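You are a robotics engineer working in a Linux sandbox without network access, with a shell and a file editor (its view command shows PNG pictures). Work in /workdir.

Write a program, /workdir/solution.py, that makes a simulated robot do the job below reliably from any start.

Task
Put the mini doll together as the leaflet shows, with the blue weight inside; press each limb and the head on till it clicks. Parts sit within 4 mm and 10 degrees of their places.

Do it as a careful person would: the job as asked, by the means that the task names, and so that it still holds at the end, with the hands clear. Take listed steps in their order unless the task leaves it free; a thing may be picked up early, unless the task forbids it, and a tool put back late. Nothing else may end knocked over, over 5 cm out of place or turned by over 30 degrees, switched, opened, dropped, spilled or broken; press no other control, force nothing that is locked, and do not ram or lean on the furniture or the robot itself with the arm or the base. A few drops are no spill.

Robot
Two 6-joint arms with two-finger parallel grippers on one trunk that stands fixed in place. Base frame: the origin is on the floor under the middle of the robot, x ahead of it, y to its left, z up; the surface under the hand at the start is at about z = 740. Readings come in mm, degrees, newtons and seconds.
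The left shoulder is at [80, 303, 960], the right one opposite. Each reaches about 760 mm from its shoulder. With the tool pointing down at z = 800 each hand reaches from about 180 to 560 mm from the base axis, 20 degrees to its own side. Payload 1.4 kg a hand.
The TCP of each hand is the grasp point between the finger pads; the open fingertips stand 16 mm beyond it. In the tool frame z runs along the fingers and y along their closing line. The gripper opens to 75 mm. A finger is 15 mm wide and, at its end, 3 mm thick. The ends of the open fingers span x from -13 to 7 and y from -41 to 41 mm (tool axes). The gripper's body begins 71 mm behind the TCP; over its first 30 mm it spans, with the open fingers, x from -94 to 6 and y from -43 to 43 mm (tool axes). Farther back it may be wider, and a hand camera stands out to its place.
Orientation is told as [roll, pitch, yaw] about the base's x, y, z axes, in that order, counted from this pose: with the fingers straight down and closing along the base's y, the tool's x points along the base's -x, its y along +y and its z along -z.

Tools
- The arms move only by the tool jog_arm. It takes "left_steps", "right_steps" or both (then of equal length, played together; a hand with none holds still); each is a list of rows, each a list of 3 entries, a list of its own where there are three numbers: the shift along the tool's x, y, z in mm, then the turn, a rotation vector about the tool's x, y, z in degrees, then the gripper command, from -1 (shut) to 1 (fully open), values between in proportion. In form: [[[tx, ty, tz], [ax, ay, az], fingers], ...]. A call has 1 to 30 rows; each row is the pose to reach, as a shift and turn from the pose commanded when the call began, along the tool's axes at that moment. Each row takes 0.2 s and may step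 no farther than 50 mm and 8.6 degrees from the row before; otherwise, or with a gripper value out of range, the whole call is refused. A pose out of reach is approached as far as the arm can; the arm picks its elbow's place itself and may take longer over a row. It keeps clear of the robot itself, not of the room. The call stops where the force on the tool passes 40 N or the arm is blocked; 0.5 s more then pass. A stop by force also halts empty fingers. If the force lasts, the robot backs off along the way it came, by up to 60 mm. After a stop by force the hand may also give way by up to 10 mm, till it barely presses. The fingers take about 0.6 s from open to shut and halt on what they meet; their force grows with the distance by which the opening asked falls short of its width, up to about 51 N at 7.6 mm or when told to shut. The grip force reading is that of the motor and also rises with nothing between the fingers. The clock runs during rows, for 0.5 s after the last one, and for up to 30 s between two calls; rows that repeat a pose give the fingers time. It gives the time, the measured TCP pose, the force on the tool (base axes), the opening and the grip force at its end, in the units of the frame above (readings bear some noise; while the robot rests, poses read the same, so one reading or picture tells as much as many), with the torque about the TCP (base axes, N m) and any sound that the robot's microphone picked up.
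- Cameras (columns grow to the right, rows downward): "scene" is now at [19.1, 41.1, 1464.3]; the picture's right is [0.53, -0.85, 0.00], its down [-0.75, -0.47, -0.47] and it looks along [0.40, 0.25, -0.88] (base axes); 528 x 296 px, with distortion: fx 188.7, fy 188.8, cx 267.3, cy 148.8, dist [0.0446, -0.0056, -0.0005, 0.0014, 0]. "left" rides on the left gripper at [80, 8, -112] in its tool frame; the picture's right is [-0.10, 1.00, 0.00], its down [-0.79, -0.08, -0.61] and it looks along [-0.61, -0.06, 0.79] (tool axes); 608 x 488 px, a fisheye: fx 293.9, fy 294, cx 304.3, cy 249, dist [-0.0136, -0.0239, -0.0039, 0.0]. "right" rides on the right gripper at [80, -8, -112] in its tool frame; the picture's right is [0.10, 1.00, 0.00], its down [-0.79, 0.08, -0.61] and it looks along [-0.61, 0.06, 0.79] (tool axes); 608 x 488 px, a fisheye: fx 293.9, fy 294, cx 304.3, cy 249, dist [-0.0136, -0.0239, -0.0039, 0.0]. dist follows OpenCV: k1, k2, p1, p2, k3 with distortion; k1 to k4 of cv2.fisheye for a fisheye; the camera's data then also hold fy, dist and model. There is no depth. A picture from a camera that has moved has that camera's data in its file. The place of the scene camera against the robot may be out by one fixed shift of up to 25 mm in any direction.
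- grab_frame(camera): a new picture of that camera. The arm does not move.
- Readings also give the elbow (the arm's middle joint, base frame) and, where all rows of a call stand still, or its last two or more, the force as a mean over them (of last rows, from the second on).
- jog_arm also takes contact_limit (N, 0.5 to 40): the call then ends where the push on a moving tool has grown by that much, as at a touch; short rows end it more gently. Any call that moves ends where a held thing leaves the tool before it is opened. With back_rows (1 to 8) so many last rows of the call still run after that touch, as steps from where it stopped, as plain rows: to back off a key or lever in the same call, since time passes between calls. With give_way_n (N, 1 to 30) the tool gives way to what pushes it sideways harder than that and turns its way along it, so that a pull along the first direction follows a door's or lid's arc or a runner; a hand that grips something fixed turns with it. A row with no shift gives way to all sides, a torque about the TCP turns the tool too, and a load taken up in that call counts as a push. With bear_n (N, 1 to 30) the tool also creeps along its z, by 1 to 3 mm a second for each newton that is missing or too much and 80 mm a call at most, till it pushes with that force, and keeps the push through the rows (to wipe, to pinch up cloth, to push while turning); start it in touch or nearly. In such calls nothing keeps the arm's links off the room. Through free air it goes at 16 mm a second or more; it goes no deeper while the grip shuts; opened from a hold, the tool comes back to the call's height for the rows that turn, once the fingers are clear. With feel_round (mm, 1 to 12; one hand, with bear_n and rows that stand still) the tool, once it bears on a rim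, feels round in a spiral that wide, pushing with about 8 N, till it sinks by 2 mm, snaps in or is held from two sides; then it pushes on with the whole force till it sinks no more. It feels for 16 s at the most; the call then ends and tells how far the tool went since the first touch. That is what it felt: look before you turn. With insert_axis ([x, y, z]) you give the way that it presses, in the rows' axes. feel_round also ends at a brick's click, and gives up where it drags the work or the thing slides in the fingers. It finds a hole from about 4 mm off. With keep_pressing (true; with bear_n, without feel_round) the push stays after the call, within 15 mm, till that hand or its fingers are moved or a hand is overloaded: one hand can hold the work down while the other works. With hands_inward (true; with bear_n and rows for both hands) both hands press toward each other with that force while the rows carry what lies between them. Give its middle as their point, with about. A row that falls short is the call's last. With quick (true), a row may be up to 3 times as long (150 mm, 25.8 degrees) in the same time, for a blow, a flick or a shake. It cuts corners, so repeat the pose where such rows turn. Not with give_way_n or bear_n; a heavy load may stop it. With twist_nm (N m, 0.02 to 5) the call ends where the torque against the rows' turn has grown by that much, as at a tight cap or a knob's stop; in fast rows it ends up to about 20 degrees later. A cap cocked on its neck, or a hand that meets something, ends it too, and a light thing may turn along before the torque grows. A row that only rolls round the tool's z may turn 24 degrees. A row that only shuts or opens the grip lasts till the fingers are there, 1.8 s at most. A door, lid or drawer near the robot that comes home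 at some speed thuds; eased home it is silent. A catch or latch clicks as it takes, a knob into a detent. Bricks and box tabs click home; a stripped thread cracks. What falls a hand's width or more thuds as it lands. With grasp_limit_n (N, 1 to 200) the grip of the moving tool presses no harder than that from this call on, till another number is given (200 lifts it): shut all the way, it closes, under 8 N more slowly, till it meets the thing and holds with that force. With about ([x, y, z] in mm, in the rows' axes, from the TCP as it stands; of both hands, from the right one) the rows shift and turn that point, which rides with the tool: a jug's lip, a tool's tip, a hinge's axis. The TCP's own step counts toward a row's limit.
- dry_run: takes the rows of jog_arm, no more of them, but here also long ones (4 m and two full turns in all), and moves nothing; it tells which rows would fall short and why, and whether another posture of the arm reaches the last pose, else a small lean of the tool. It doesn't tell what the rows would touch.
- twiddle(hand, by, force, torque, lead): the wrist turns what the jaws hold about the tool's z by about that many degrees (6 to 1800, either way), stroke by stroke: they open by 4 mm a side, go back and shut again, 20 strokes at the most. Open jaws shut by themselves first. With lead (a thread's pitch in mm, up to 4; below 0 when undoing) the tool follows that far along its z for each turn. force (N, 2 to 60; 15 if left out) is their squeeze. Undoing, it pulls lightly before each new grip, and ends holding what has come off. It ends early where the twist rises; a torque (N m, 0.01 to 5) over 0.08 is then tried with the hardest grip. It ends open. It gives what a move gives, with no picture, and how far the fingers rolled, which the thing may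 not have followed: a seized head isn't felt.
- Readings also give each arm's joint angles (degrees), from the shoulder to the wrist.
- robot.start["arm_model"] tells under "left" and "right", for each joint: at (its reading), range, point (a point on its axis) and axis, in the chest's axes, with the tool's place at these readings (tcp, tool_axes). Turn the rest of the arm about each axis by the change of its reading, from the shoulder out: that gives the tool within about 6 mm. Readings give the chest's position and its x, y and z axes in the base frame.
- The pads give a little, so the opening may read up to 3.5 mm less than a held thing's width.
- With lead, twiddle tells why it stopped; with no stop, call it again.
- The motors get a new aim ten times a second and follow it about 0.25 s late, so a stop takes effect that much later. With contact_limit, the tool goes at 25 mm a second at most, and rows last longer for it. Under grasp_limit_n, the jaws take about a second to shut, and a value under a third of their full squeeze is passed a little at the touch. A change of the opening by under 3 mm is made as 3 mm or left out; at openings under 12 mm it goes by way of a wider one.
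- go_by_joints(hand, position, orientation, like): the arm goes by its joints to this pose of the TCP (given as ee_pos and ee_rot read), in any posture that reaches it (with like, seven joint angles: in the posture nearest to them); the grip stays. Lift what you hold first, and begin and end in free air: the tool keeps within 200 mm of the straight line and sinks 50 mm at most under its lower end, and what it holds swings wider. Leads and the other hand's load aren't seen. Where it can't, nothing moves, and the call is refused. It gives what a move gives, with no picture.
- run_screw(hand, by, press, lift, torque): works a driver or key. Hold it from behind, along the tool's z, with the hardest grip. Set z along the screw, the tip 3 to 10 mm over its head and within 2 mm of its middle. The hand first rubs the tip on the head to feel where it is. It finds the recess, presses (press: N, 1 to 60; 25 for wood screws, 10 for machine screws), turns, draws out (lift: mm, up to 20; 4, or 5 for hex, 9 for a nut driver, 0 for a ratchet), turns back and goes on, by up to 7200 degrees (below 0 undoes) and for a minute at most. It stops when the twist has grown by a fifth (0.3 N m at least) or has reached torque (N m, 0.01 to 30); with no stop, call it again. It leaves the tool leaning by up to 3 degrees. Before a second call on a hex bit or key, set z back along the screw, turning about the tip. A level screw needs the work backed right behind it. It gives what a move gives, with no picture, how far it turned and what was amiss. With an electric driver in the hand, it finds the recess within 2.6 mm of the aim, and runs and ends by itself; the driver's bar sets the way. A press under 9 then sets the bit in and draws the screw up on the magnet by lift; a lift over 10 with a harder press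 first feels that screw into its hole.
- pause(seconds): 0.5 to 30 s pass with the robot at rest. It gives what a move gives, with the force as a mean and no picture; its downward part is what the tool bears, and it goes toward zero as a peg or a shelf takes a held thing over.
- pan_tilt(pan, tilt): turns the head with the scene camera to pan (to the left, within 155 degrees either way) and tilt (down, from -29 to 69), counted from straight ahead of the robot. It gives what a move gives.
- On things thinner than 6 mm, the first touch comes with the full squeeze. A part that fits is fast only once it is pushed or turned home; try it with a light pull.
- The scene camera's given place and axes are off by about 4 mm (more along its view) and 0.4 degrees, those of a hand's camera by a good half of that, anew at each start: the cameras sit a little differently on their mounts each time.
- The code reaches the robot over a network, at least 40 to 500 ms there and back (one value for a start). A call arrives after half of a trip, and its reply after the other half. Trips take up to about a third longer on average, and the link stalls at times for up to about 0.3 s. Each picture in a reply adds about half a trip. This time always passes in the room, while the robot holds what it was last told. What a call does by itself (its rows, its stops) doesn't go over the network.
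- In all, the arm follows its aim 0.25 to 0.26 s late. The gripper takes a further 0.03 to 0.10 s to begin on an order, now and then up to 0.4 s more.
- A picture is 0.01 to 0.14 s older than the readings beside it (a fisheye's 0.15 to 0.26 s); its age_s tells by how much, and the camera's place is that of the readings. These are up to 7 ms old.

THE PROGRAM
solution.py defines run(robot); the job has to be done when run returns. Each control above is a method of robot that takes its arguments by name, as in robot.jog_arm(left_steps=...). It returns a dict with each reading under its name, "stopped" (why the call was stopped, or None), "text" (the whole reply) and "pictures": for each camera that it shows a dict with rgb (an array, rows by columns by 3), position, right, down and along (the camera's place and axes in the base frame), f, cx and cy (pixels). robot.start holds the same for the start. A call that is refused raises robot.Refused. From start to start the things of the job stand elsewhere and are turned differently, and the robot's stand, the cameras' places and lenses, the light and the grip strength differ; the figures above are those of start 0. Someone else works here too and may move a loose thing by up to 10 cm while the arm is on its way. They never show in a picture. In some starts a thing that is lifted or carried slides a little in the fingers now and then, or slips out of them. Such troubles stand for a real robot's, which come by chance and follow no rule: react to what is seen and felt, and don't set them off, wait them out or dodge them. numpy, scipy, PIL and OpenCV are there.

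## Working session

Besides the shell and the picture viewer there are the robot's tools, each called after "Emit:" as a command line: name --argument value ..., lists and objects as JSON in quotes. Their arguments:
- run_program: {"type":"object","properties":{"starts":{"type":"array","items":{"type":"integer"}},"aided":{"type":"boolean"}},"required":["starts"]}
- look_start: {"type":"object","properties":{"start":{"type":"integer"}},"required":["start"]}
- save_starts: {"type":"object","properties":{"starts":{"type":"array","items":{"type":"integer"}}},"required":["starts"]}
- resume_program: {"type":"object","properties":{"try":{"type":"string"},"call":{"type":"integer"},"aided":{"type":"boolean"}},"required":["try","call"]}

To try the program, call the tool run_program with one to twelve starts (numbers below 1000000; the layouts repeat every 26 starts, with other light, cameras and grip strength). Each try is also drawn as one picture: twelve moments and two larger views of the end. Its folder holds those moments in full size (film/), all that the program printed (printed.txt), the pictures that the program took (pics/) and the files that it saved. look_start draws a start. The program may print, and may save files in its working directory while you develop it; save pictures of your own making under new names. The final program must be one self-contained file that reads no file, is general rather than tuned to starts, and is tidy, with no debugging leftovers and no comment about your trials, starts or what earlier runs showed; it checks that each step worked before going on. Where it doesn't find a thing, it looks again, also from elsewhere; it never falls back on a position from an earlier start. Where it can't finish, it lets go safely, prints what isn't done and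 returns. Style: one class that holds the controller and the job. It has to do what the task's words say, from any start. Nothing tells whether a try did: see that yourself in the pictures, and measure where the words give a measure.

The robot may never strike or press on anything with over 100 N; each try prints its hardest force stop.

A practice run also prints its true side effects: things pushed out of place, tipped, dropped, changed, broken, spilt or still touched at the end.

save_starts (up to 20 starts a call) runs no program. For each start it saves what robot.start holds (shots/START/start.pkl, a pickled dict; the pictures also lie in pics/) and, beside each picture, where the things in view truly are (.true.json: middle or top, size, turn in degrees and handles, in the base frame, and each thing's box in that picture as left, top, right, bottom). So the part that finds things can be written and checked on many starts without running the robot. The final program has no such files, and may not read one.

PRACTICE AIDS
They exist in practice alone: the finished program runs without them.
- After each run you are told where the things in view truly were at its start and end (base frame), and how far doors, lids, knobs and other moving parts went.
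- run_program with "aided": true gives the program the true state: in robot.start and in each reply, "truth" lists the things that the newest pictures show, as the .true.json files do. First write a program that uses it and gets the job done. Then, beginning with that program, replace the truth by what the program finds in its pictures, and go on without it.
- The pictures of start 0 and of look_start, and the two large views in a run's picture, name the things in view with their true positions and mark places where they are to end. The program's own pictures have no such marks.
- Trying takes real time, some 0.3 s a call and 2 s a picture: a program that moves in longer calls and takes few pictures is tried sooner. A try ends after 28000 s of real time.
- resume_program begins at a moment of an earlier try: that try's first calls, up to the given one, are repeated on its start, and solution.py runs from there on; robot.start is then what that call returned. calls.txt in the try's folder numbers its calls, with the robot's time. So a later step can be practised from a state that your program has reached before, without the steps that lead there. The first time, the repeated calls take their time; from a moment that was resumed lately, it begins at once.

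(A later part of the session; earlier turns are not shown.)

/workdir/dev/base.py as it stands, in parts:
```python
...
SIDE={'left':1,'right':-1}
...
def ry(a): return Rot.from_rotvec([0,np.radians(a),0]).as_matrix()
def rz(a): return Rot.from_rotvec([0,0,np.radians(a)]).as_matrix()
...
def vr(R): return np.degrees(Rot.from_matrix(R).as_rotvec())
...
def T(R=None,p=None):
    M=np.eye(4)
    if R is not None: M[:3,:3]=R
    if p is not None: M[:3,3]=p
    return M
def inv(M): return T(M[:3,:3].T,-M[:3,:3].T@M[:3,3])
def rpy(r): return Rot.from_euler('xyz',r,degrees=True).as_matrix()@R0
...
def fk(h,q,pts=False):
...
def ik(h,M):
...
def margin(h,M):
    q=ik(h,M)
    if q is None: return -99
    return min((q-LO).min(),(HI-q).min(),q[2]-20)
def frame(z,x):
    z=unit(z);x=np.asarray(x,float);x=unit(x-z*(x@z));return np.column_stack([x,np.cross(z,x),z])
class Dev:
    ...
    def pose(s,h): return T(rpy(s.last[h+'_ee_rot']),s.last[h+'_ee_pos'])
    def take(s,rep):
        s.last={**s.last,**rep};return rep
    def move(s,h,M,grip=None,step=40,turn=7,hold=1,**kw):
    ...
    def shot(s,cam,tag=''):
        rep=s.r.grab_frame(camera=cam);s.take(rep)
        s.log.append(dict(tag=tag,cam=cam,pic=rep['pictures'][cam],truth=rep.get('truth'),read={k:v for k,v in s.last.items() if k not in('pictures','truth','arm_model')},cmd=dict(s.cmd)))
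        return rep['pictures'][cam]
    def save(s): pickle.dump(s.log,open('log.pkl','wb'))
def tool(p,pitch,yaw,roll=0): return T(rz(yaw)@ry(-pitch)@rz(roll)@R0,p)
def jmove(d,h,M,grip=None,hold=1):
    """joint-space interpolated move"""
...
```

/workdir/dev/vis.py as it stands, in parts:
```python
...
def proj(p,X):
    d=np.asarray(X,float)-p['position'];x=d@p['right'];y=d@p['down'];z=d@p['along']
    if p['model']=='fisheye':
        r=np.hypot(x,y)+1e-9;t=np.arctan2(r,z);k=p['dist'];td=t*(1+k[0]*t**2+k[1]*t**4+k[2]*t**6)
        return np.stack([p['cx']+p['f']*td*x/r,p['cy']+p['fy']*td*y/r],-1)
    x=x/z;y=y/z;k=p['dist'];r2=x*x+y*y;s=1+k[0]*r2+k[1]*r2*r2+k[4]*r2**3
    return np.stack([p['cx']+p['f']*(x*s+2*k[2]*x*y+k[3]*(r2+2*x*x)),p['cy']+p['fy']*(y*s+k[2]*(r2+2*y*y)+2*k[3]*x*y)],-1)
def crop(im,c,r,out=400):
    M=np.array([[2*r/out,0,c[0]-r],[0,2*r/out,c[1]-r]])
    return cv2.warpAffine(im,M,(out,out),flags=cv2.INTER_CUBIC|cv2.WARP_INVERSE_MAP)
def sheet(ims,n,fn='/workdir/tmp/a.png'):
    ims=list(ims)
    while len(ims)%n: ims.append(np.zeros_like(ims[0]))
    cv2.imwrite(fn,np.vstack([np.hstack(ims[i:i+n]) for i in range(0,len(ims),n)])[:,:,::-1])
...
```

```bash
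cd /workdir; cat >> dev/base.py <<'E'
def hand_spheres():
    S=[]
    for s in (-1,1):
        S+=[(-3,s*39,10,8),(-5,s*42,-10,12),(-15,s*45,-30,18),(-5,s*47,-55,16),(-35,s*47,-55,20),(-65,s*47,-62,18)]
    S+=[(x,y,-86,22) for x in(-10,-45,-80) for y in(-40,0,40)]
    S+=[(-44,0,-120,36),(-44,0,-160,42),(80,0,-112,24),(92,0,-126,22),(50,0,-115,15),(20,0,-110,15)]
    return np.array(S,float)
HS=hand_spheres()
def arm_spheres(h,q,extra=None):
    M,P=fk(h,q,True);S=HS if extra is None else np.vstack([HS,extra])
    o=[np.c_[S[:,:3]@M[:3,:3].T+M[:3,3],S[:,3]]]
    for a,b,r,n in((P[1],P[2],45,6),(P[2],P[3],45,3)):
        o.append(np.c_[np.linspace(a,b,n),np.full(n,r)])
    return np.vstack(o)
def gap(A,B): return (np.linalg.norm(A[:,None,:3]-B[None,:,:3],axis=2)-A[:,None,3]-B[None,:,3]).min()
E
cat > dev/e5.py <<'E'
def plan_views(h,off,rad,dirs,dist,rng,home):
    o='left' if h=='right' else 'right';s=SIDE[h];ex=np.array([[*off,rad]])
    out=[]
    def ok(a,b):
        for t in np.linspace(0,1,12):
            A=arm_spheres(h,a[0]+(b[0]-a[0])*t,ex);B=arm_spheres(o,a[1]+(b[1]-a[1])*t)
            if gap(A,B)<10: return False
            for X in (A,B):
                if (X[:,2]-X[:,3]).min()<850 or (X[:,0]+X[:,3])[X[:,2]-X[:,3]<1020].max(initial=0)>600: return False
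        return True
    cur=(ik(h,home[h]),ik(o,home[o]));hm=cur
    for v in dirs:
        best=None;found=0
        for it in range(2500):
            C=np.array([400,0,990.])+rng.uniform(-40,40,3)
            R=tool([0,0,0],rng.uniform(20,100),s*rng.uniform(-90,0),rng.uniform(-130,130))[:3,:3]
            M=T(R,C-R@off)
            if margin(h,M)<4: continue
            w=R@v
            if w[1]*s>0.3 or w[2]<-0.3: continue
            F=frame(-w,rng.normal(size=3))@ry(rng.uniform(8,20))
            V=T(F,C+w*dist-F@[80,0,-112])
            if margin(o,V)<4: continue
            n=(ik(h,M),ik(o,V))
            if not ok(n,n): continue
            if ok(cur,n): cost=np.abs(np.r_[n[0]-cur[0],n[1]-cur[1]]).max();via=[]
            else: continue
            found+=1
            if best is None or cost<best[0]: best=(cost,n)
            if found>3: break
        if best is None:
            print('no view',v);continue
        cur=best[1];out.append(cur)
    k=len(out)
    back=[]
    while not ok(out[k-1],hm) and k>1: k-=1;back.append(out[k-1])
    return out,back+[hm]
def both(d,Q):
    a={h:ik(h,d.cmd[h]) for h in Q};n=1
    while True:
        P={h:[d.cmd[h]]+[fk(h,a[h]+(Q[h]-a[h])*k/n) for k in range(1,n+1)] for h in Q}
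        if all(np.linalg.norm(B[:3,3]-A[:3,3])<40 and np.linalg.norm(vr(A[:3,:3].T@B[:3,:3]))<8 for h in Q for A,B in zip(P[h],P[h][1:])): break
        n+=1
    P={h:P[h][1:]+[P[h][-1]]*2 for h in Q}
    for i in range(0,n+2,30):
        kw={}
        for h in Q:
            kw[h+'_steps']=[[(inv(d.cmd[h])@X)[:3,3].tolist(),vr((inv(d.cmd[h])@X)[:3,:3]).tolist(),float(d.grip[h])] for X in P[h][i:i+30]]
            d.cmd[h]=P[h][i:i+30][-1]
        rep=d.take(d.r.jog_arm(**kw))
        if rep['stopped']:
            print('STOPPED',rep['stopped'])
            for h in Q: d.cmd[h]=d.pose(h)
            break
def dirset(n_ring,els):
    o=[]
    for i,(e,n) in enumerate(zip(els,n_ring)):
        az=np.arange(n)*360/n
        if i%2: az=az[::-1]
        o+=[np.array([np.cos(np.radians(a))*np.cos(np.radians(e)),np.sin(np.radians(a))*np.cos(np.radians(e)),np.sin(np.radians(e))]) for a in az]
    return o
def run(robot):
    d=Dev(robot);rng=np.random.default_rng(0)
    tr=robot.start['truth']
    home={h:tool([330,330*SIDE[h],1020],35,-20*SIDE[h]) for h in SIDE}
    both(d,{h:ik(h,home[h]) for h in SIDE})
    def show(h,name,off,rad,dirs,dist):
        o='left' if h=='right' else 'right'
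        out,back=plan_views(h,np.array(off,float),rad,dirs,dist,rng,home)
        for a,b in out:
            both(d,{h:a,o:b});d.shot(o,name);d.log[-1]['holder']=h;d.log[-1]['off']=off
        for a,b in back: both(d,{h:a,o:b})
    for t in tr:
        n=t['name'];c=np.array(t['centre'])
        h='left' if c[1]>0 else 'right'
        base=np.degrees(np.arctan2(c[1]-300*SIDE[h],c[0]-60))
        if 'torso' in n: G=tool([c[0],c[1],812],0,(t['yaw']-base+90)%180-90+base);off=[0,0,24];rad=50;dist=120
        elif 'leg' in n: G=tool(c+rz(t['yaw'])@[0,0,0]+[0,0,1],10,t['yaw']);off=[0,0,0];rad=42;dist=105
        elif 'head' in n: G=tool(c+[0,0,8],0,(t['yaw']-base+90)%180-90+base);off=[0,0,8];rad=36;dist=105
        elif 'arm' in n: G=tool(c+[0,0,7]+rz(t['yaw'])@[5,0,0],30,(t['yaw']+90)%180-90);off=[0,0,0];rad=36;dist=95
        else: continue
        print(n,h,ik(h,G))
        if margin(h,G)<2: print('cannot');continue
        U=G.copy();U[2,3]+=90
        jmove(d,h,U,grip=1);d.move(h,G,step=15,hold=2)
        d.shot(h,n+' pre')
        rep=d.move(h,G,grip=-1,hold=5);print(rep[h+'_grip_width'],rep[h+'_finger_force'],rep[h+'_contact_force'])
        d.shot(h,n+' grip')
        W=U.copy();W[2,3]+=20
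        d.move(h,W,step=25);jmove(d,h,home[h])
        d.shot(h,n+' own')
        show(h,n,off,rad,dirset([8,6,1],[5,45,90]),dist)
        jmove(d,h,W);d.move(h,G,step=15,hold=2);d.move(h,G,grip=1,hold=3);d.move(h,U)
        d.shot(h,n+' back');print([(x['name'],x['centre'],x.get('yaw'),x.get('tilt')) for x in d.last['truth'] if x['name']==n])
        jmove(d,h,home[h])
        d.save()
    show('left','gripper',[-20,0,-50.],10,dirset([8,1],[0,90]),190)
    d.save()
E
cat dev/base.py dev/e5.py > solution.py; time python3 -c "
exec(open('solution.py').read())
home={h:tool([330,330*SIDE[h],1020],35,-20*SIDE[h]) for h in SIDE}
print(ik('left',home['left']))
rng=np.random.default_rng(0)
for a in [([0,0,24],50,dirset([8,6,1],[5,45,90]),120),([0,0,0],36,dirset([8,6,1],[5,45,90]),95),([-20,0,-50.],10,dirset([8,1],[0,90]),190)]:
    o,b=plan_views('left',np.array(a[0]),a[1],a[2],a[3],rng,home);print(len(o),len(b))
"
```

```text
[-13.21 -19.24 114.78  54.09  71.69 -28.2 ]
no view [0.7  0.7  0.09]
no view [0.   1.   0.09]
no view [-0.7  -0.7   0.09]
no view [ 0.35 -0.61  0.71]
no view [-0.35 -0.61  0.71]
no view [-0.71  0.    0.71]
no view [-0.35  0.61  0.71]
no view [0.35 0.61 0.71]
no view [0.71 0.   0.71]
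no view [0. 0. 1.]
5 1
no view [0.   1.   0.09]
no view [-0.7   0.7   0.09]
no view [0.71 0.   0.71]
no view [0. 0. 1.]
11 1
no view [0.71 0.71 0.  ]
no view [0. 1. 0.]
no view [-0.71  0.71  0.  ]
no view [-1.  0.  0.]
no view [-0.71 -0.71  0.  ]
no view [0. 0. 1.]
3 1
real	0m15.232s
user	0m15.356s
sys	0m0.044s
```

```bash
cd /workdir; python3 - <<'E'
s=open('dev/e5.py').read()
s=s.replace("""            if ok(cur,n): cost=np.abs(np.r_[n[0]-cur[0],n[1]-cur[1]]).max();via=[]
            else: continue
            found+=1
            if best is None or cost<best[0]: best=(cost,n)
            if found>3: break
        if best is None:
            print('no view',v);continue
        cur=best[1];out.append(cur)
    k=len(out)
    back=[]
    while not ok(out[k-1],hm) and k>1: k-=1;back.append(out[k-1])
    return out,back+[hm]""","""            V2=V.copy();V2[:3,3]+=w*50-F[:,2]*60
            if margin(o,V2)<2: continue
            r=(n[0],ik(o,V2))
            if not (ok(r,n) and ok(r,hm)): continue
            if ok(cur,n): path=[n]
            elif ok(ret,r): path=[ret,r,n]
            else: path=[ret,hm,r,n]
            cost=sum(np.abs(np.r_[b[0]-a[0],b[1]-a[1]]).max() for a,b in zip([cur]+path,path))
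            found+=1
            if best is None or cost<best[0]: best=(cost,path,r)
            if found>5: break
        if best is None:
            print('no view',v);continue
        cur=best[1][-1];ret=best[2];out.append(best[1])
    return out,[ret,hm]""").replace("hm=cur\n","hm=cur;ret=cur\n")
s=s.replace("""        for a,b in out:
            both(d,{h:a,o:b});d.shot""","""        for path in out:
            for a,b in path: both(d,{h:a,o:b})
            d.shot""")
s=s.replace("rad=50;dist=120","rad=44;dist=125").replace("range(2500)","range(6000)").replace("[-20,0,-50.],10,dirset([8,1],[0,90]),190","[-20,0,-50.],10,dirset([8,1],[0,90]),210")
open('dev/e5.py','w').write(s)
E
cat dev/base.py dev/e5.py > solution.py; time python3 -c "
exec(open('solution.py').read())
home={h:tool([330,330*SIDE[h],1020],35,-20*SIDE[h]) for h in SIDE}
print(ik('left',home['left']))
rng=np.random.default_rng(0)
for a in [([0,0,24],44,dirset([8,6,1],[5,45,90]),125),([0,0,0],36,dirset([8,6,1],[5,45,90]),95),([-20,0,-50.],10,dirset([8,1],[0,90]),210)]:
    o,b=plan_views('left',np.array(a[0]),a[1],a[2],a[3],rng,home);print(len(o),[len(x) for x in o])
"
```

```text
[-13.21 -19.24 114.78  54.09  71.69 -28.2 ]
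no view [0.35 0.61 0.71]
14 [1, 3, 3, 1, 1, 1, 1, 1, 1, 1, 1, 1, 3, 3]
no view [0.35 0.61 0.71]
14 [1, 3, 3, 1, 3, 1, 1, 3, 1, 1, 1, 1, 3, 3]
no view [0. 1. 0.]
8 [1, 3, 3, 1, 1, 1, 1, 1]
real	0m12.276s
user	0m12.439s
sys	0m0.032s
```

Emit:
run_program --starts '[16]' --aided true

```text
start 16: the program ran to its end; ended at 754 s after 344 calls; force stops 0; side effects: none; picture: runs/007_start16/film.png
truly, at the start (base frame, mm): mini doll torso middle [431.0, 127.0, 788.0], turned 46.0 degrees; body weight middle [495.0, 359.0, 781.0], turned -167.0 degrees; mini doll leg middle [435.0, 286.0, 758.0], turned 0.0 degrees; mini doll leg middle [457.0, -35.0, 758.0], turned 2.0 degrees; mini doll arm middle [601.0, 157.0, 750.0], turned -161.0 degrees; mini doll arm middle [581.0, -22.0, 750.0], turned -166.0 degrees; mini doll head middle [480.0, -130.0, 774.0], turned 32.0 degrees; magnetic soother middle [539.0, -234.0, 748.0], turned 139.0 degrees; pink baby t-shirt middle [533.0, -500.0, 742.0], its own corners (two of the hem, then the upper outer ends) [[366.0, -653.0, 742.0], [338.0, -385.0, 745.0], [599.0, -283.0, 743.0], [643.0, -699.0, 743.0]], the middle of its top edge [693.0, -483.0, 742.0], 100% lying open
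truly, at the end (base frame, mm): mini doll torso middle [427.0, 125.0, 788.0], turned 47.0 degrees; body weight middle [495.0, 359.0, 781.0], turned -167.0 degrees; mini doll leg middle [434.0, 287.0, 758.0], turned 4.0 degrees; mini doll leg middle [459.0, -41.0, 758.0], turned 5.0 degrees; mini doll arm middle [608.0, 150.0, 750.0], turned -138.0 degrees; mini doll arm middle [586.0, -14.0, 750.0], turned 180.0 degrees; mini doll head middle [480.0, -137.0, 774.0], turned 30.0 degrees; magnetic soother middle [539.0, -234.0, 748.0], turned 139.0 degrees; pink baby t-shirt middle [533.0, -500.0, 742.0], its own corners (two of the hem, then the upper outer ends) [[366.0, -653.0, 742.0], [338.0, -385.0, 745.0], [599.0, -283.0, 743.0], [643.0, -699.0, 743.0]], the middle of its top edge [693.0, -483.0, 742.0], 100% lying open
mini doll torso left [19.39 41.84 86.37 51.79 90.   65.39]
44.8 59.0 [1.8, 0.6, 2.3]
no view [0.35 0.61 0.71]
[('mini doll torso', [427.0, 125.0, 788.0], 47.0, 0)]
mini doll leg left [  2.06  38.55 105.52  25.94  90.36   2.03]
27.0 58.9 [-0.1, 0.5, 2.7]
no view [0.35 0.61 0.71]
[('mini doll leg', [434.0, 287.0, 758.0], 4.0, 90), ('mini doll leg', [457.0, -35.0, 758.0], 2.0, 90)]
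mini doll leg right [32.83 58.39 67.44 45.56 95.11 30.45]
27.0 58.3 [2.1, 1.6, 3.1]
no view [ 0.7  -0.7   0.09]
[('mini doll leg', [434.0, 287.0, 758.0], 4.0, 90), ('mini doll leg', [459.0, -41.0, 758.0], 5.0, 90)]
mini doll arm left [ 17.88  62.12  63.34  29.75 107.46  33.02]
18.2 58.8 [-1.4, 1.4, 2.0]
no view [0.35 0.61 0.71]
[('mini doll arm', [608.0, 150.0, 750.0], -138.0, 93), ('mini doll arm', [581.0, -22.0, 750.0], -166.0, 94)]
mini doll arm right [29.37 67.79 52.58 30.52 97.62 13.39]
17.1 58.9 [1.5, 0.4, 1.5]
no view [ 0.35 -0.61  0.71]
[('mini doll arm', [608.0, 150.0, 750.0], -138.0, 93), ('mini doll arm', [586.0, -14.0, 750.0], 180.0, 94)]
mini doll head right [22.91 61.63 56.63 61.74 90.   -9.09]
59.3 58.5 [-0.5, 0.3, 3.3]
no view [ 0.35 -0.61  0.71]
[('mini doll head', [480.0, -137.0, 774.0], 30.0, 0)]
no view [0. 1. 0.]
no view [0. 0. 1.]
```

```bash
cd /workdir; python3 -c "
exec(open('dev/vis.py').read())
L=pickle.load(open('runs/007_start16/log.pkl','rb'))
print(len(L))
def cen(l):
    h=l['holder'];M=T(rpy(l['read'][h+'_ee_rot']),l['read'][h+'_ee_pos']);return (M@np.r_[l['off'],1])[:3]
o=[crop(l['pic']['rgb'],proj(l['pic'],cen(l)),150,400) for l in L if l['tag']=='mini doll torso']
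sheet(o,5)
o=[crop(l['pic']['rgb'],proj(l['pic'],cen(l)),130,330) for l in L if l['tag']=='mini doll head']
o+=[cv2.resize(l['pic']['rgb'][:,60:548],(330,330),interpolation=cv2.INTER_AREA) for l in L if l['tag']=='gripper']
sheet(o,6,'tmp/b.png')
"
```

```text
115
```

View /workdir/tmp/a.png

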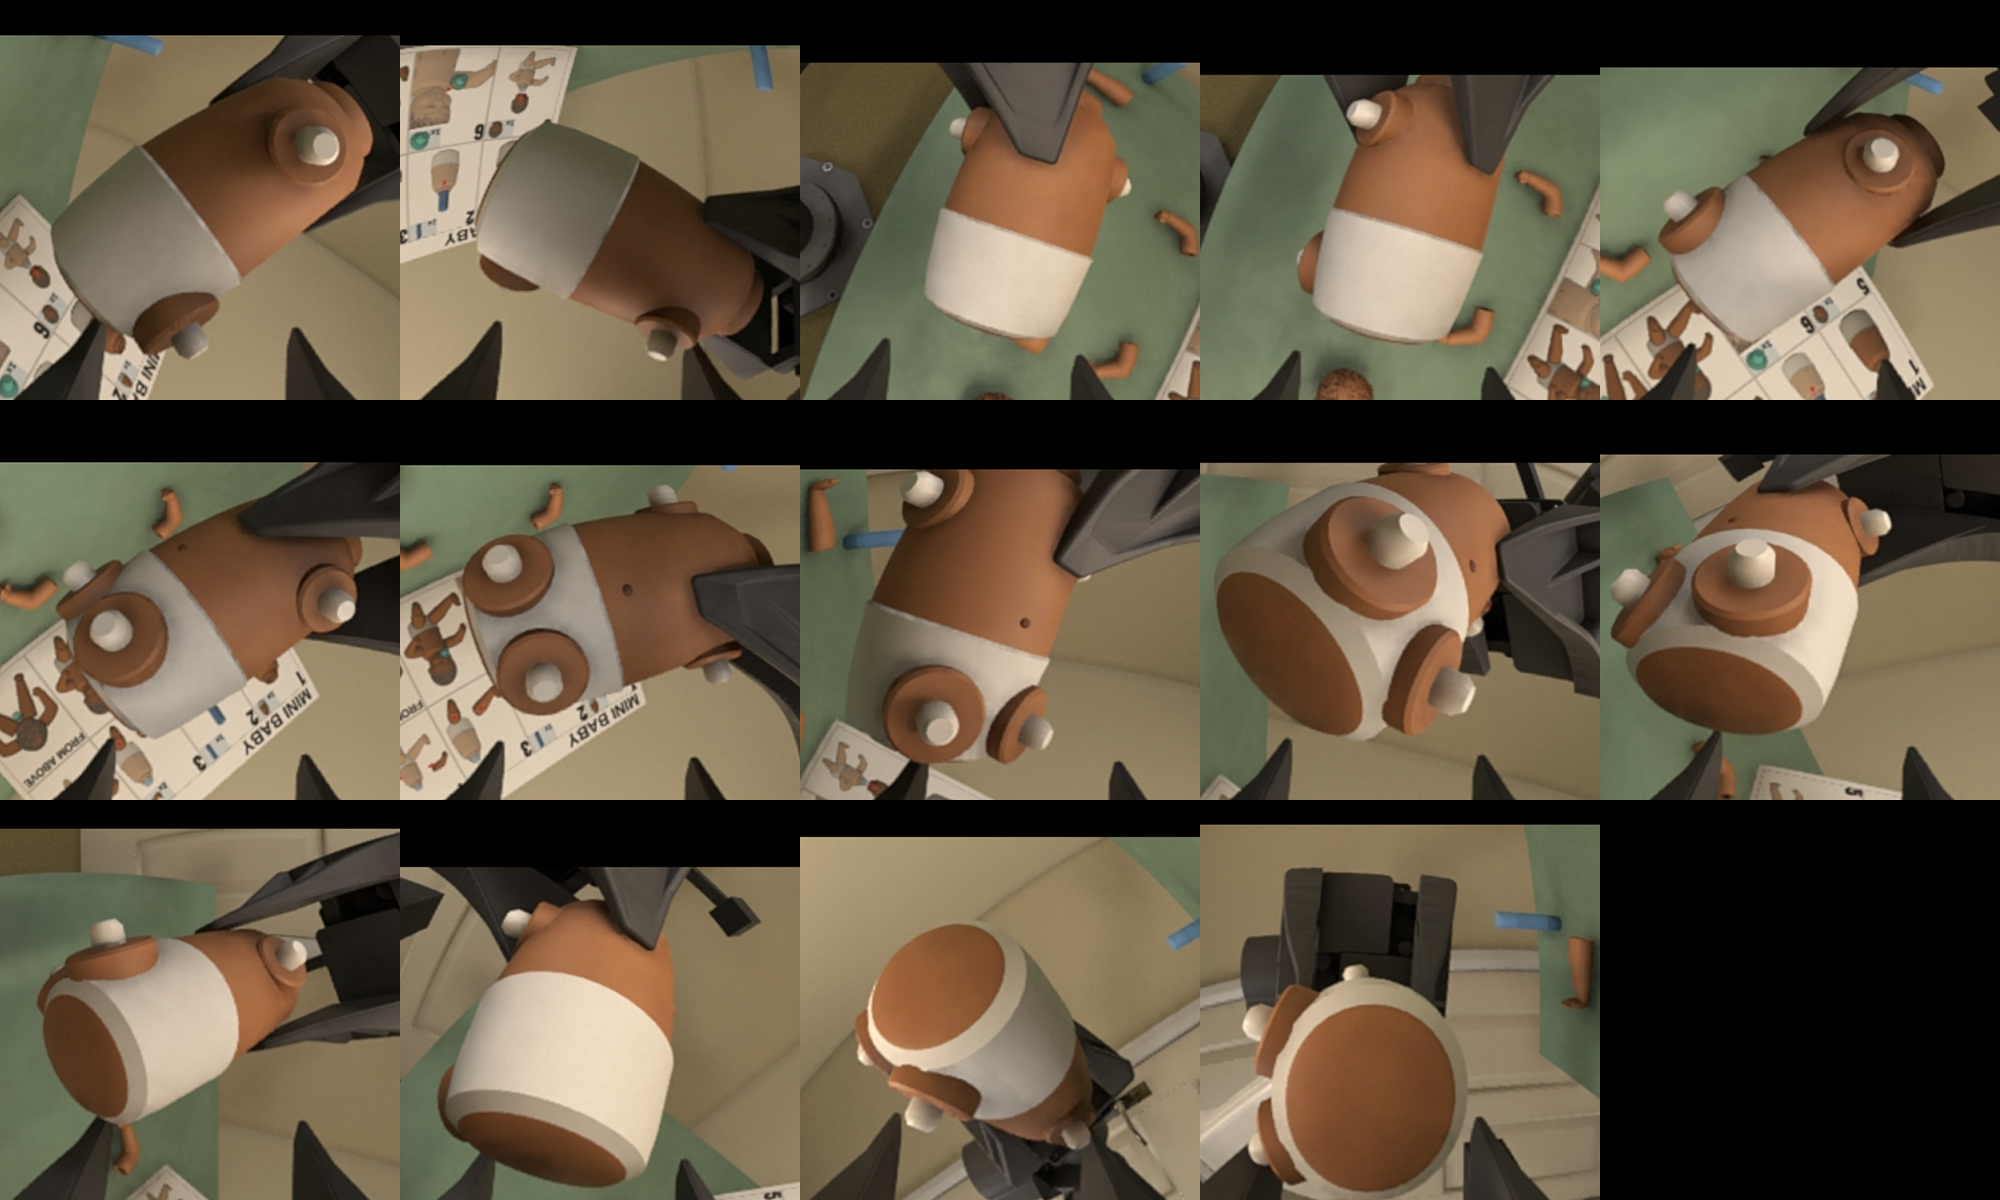

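View /workdir/tmp/b.png

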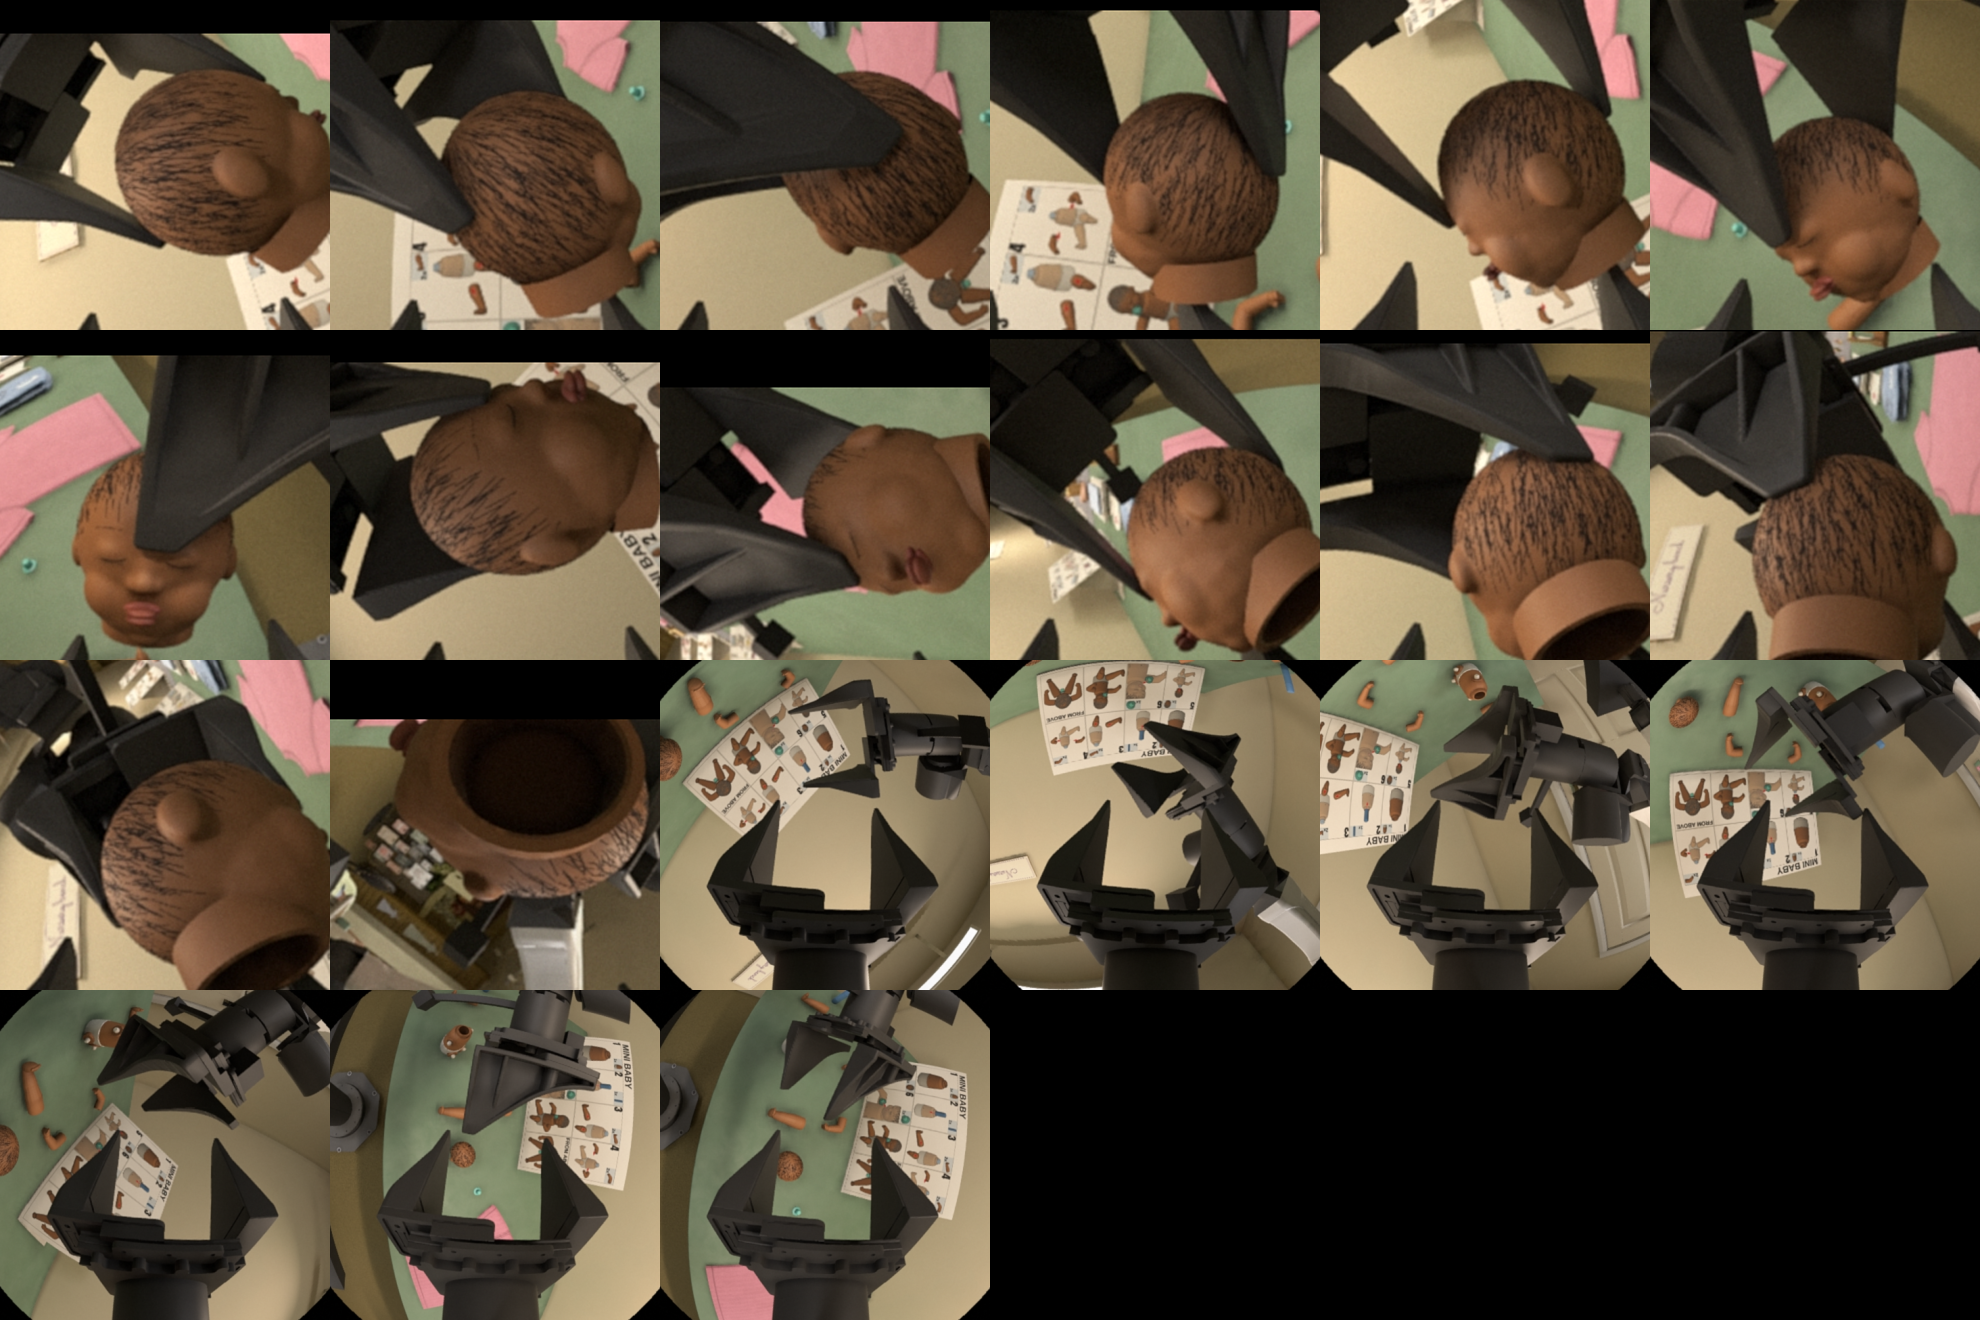

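```bash
cd /workdir; python3 -c "
exec(open('dev/vis.py').read())
L=pickle.load(open('runs/007_start16/log.pkl','rb'))
def cen(l):
    h=l['holder'];M=T(rpy(l['read'][h+'_ee_rot']),l['read'][h+'_ee_pos']);return (M@np.r_[l['off'],1])[:3]
o=[crop(l['pic']['rgb'],proj(l['pic'],cen(l)),135,280) for l in L if l['tag']=='mini doll leg']
sheet(o,7)
o=[crop(l['pic']['rgb'],proj(l['pic'],cen(l)),125,280) for l in L if l['tag']=='mini doll arm']
sheet(o,7,'tmp/b.png')
o=[l['pic']['rgb'][40:380,134:474] for l in L if l['tag'].endswith('pre') or l['tag'].endswith('grip') or l['tag'].endswith('own')]
sheet(o,6,'tmp/c.png')
"
```

```text
(no output)
```

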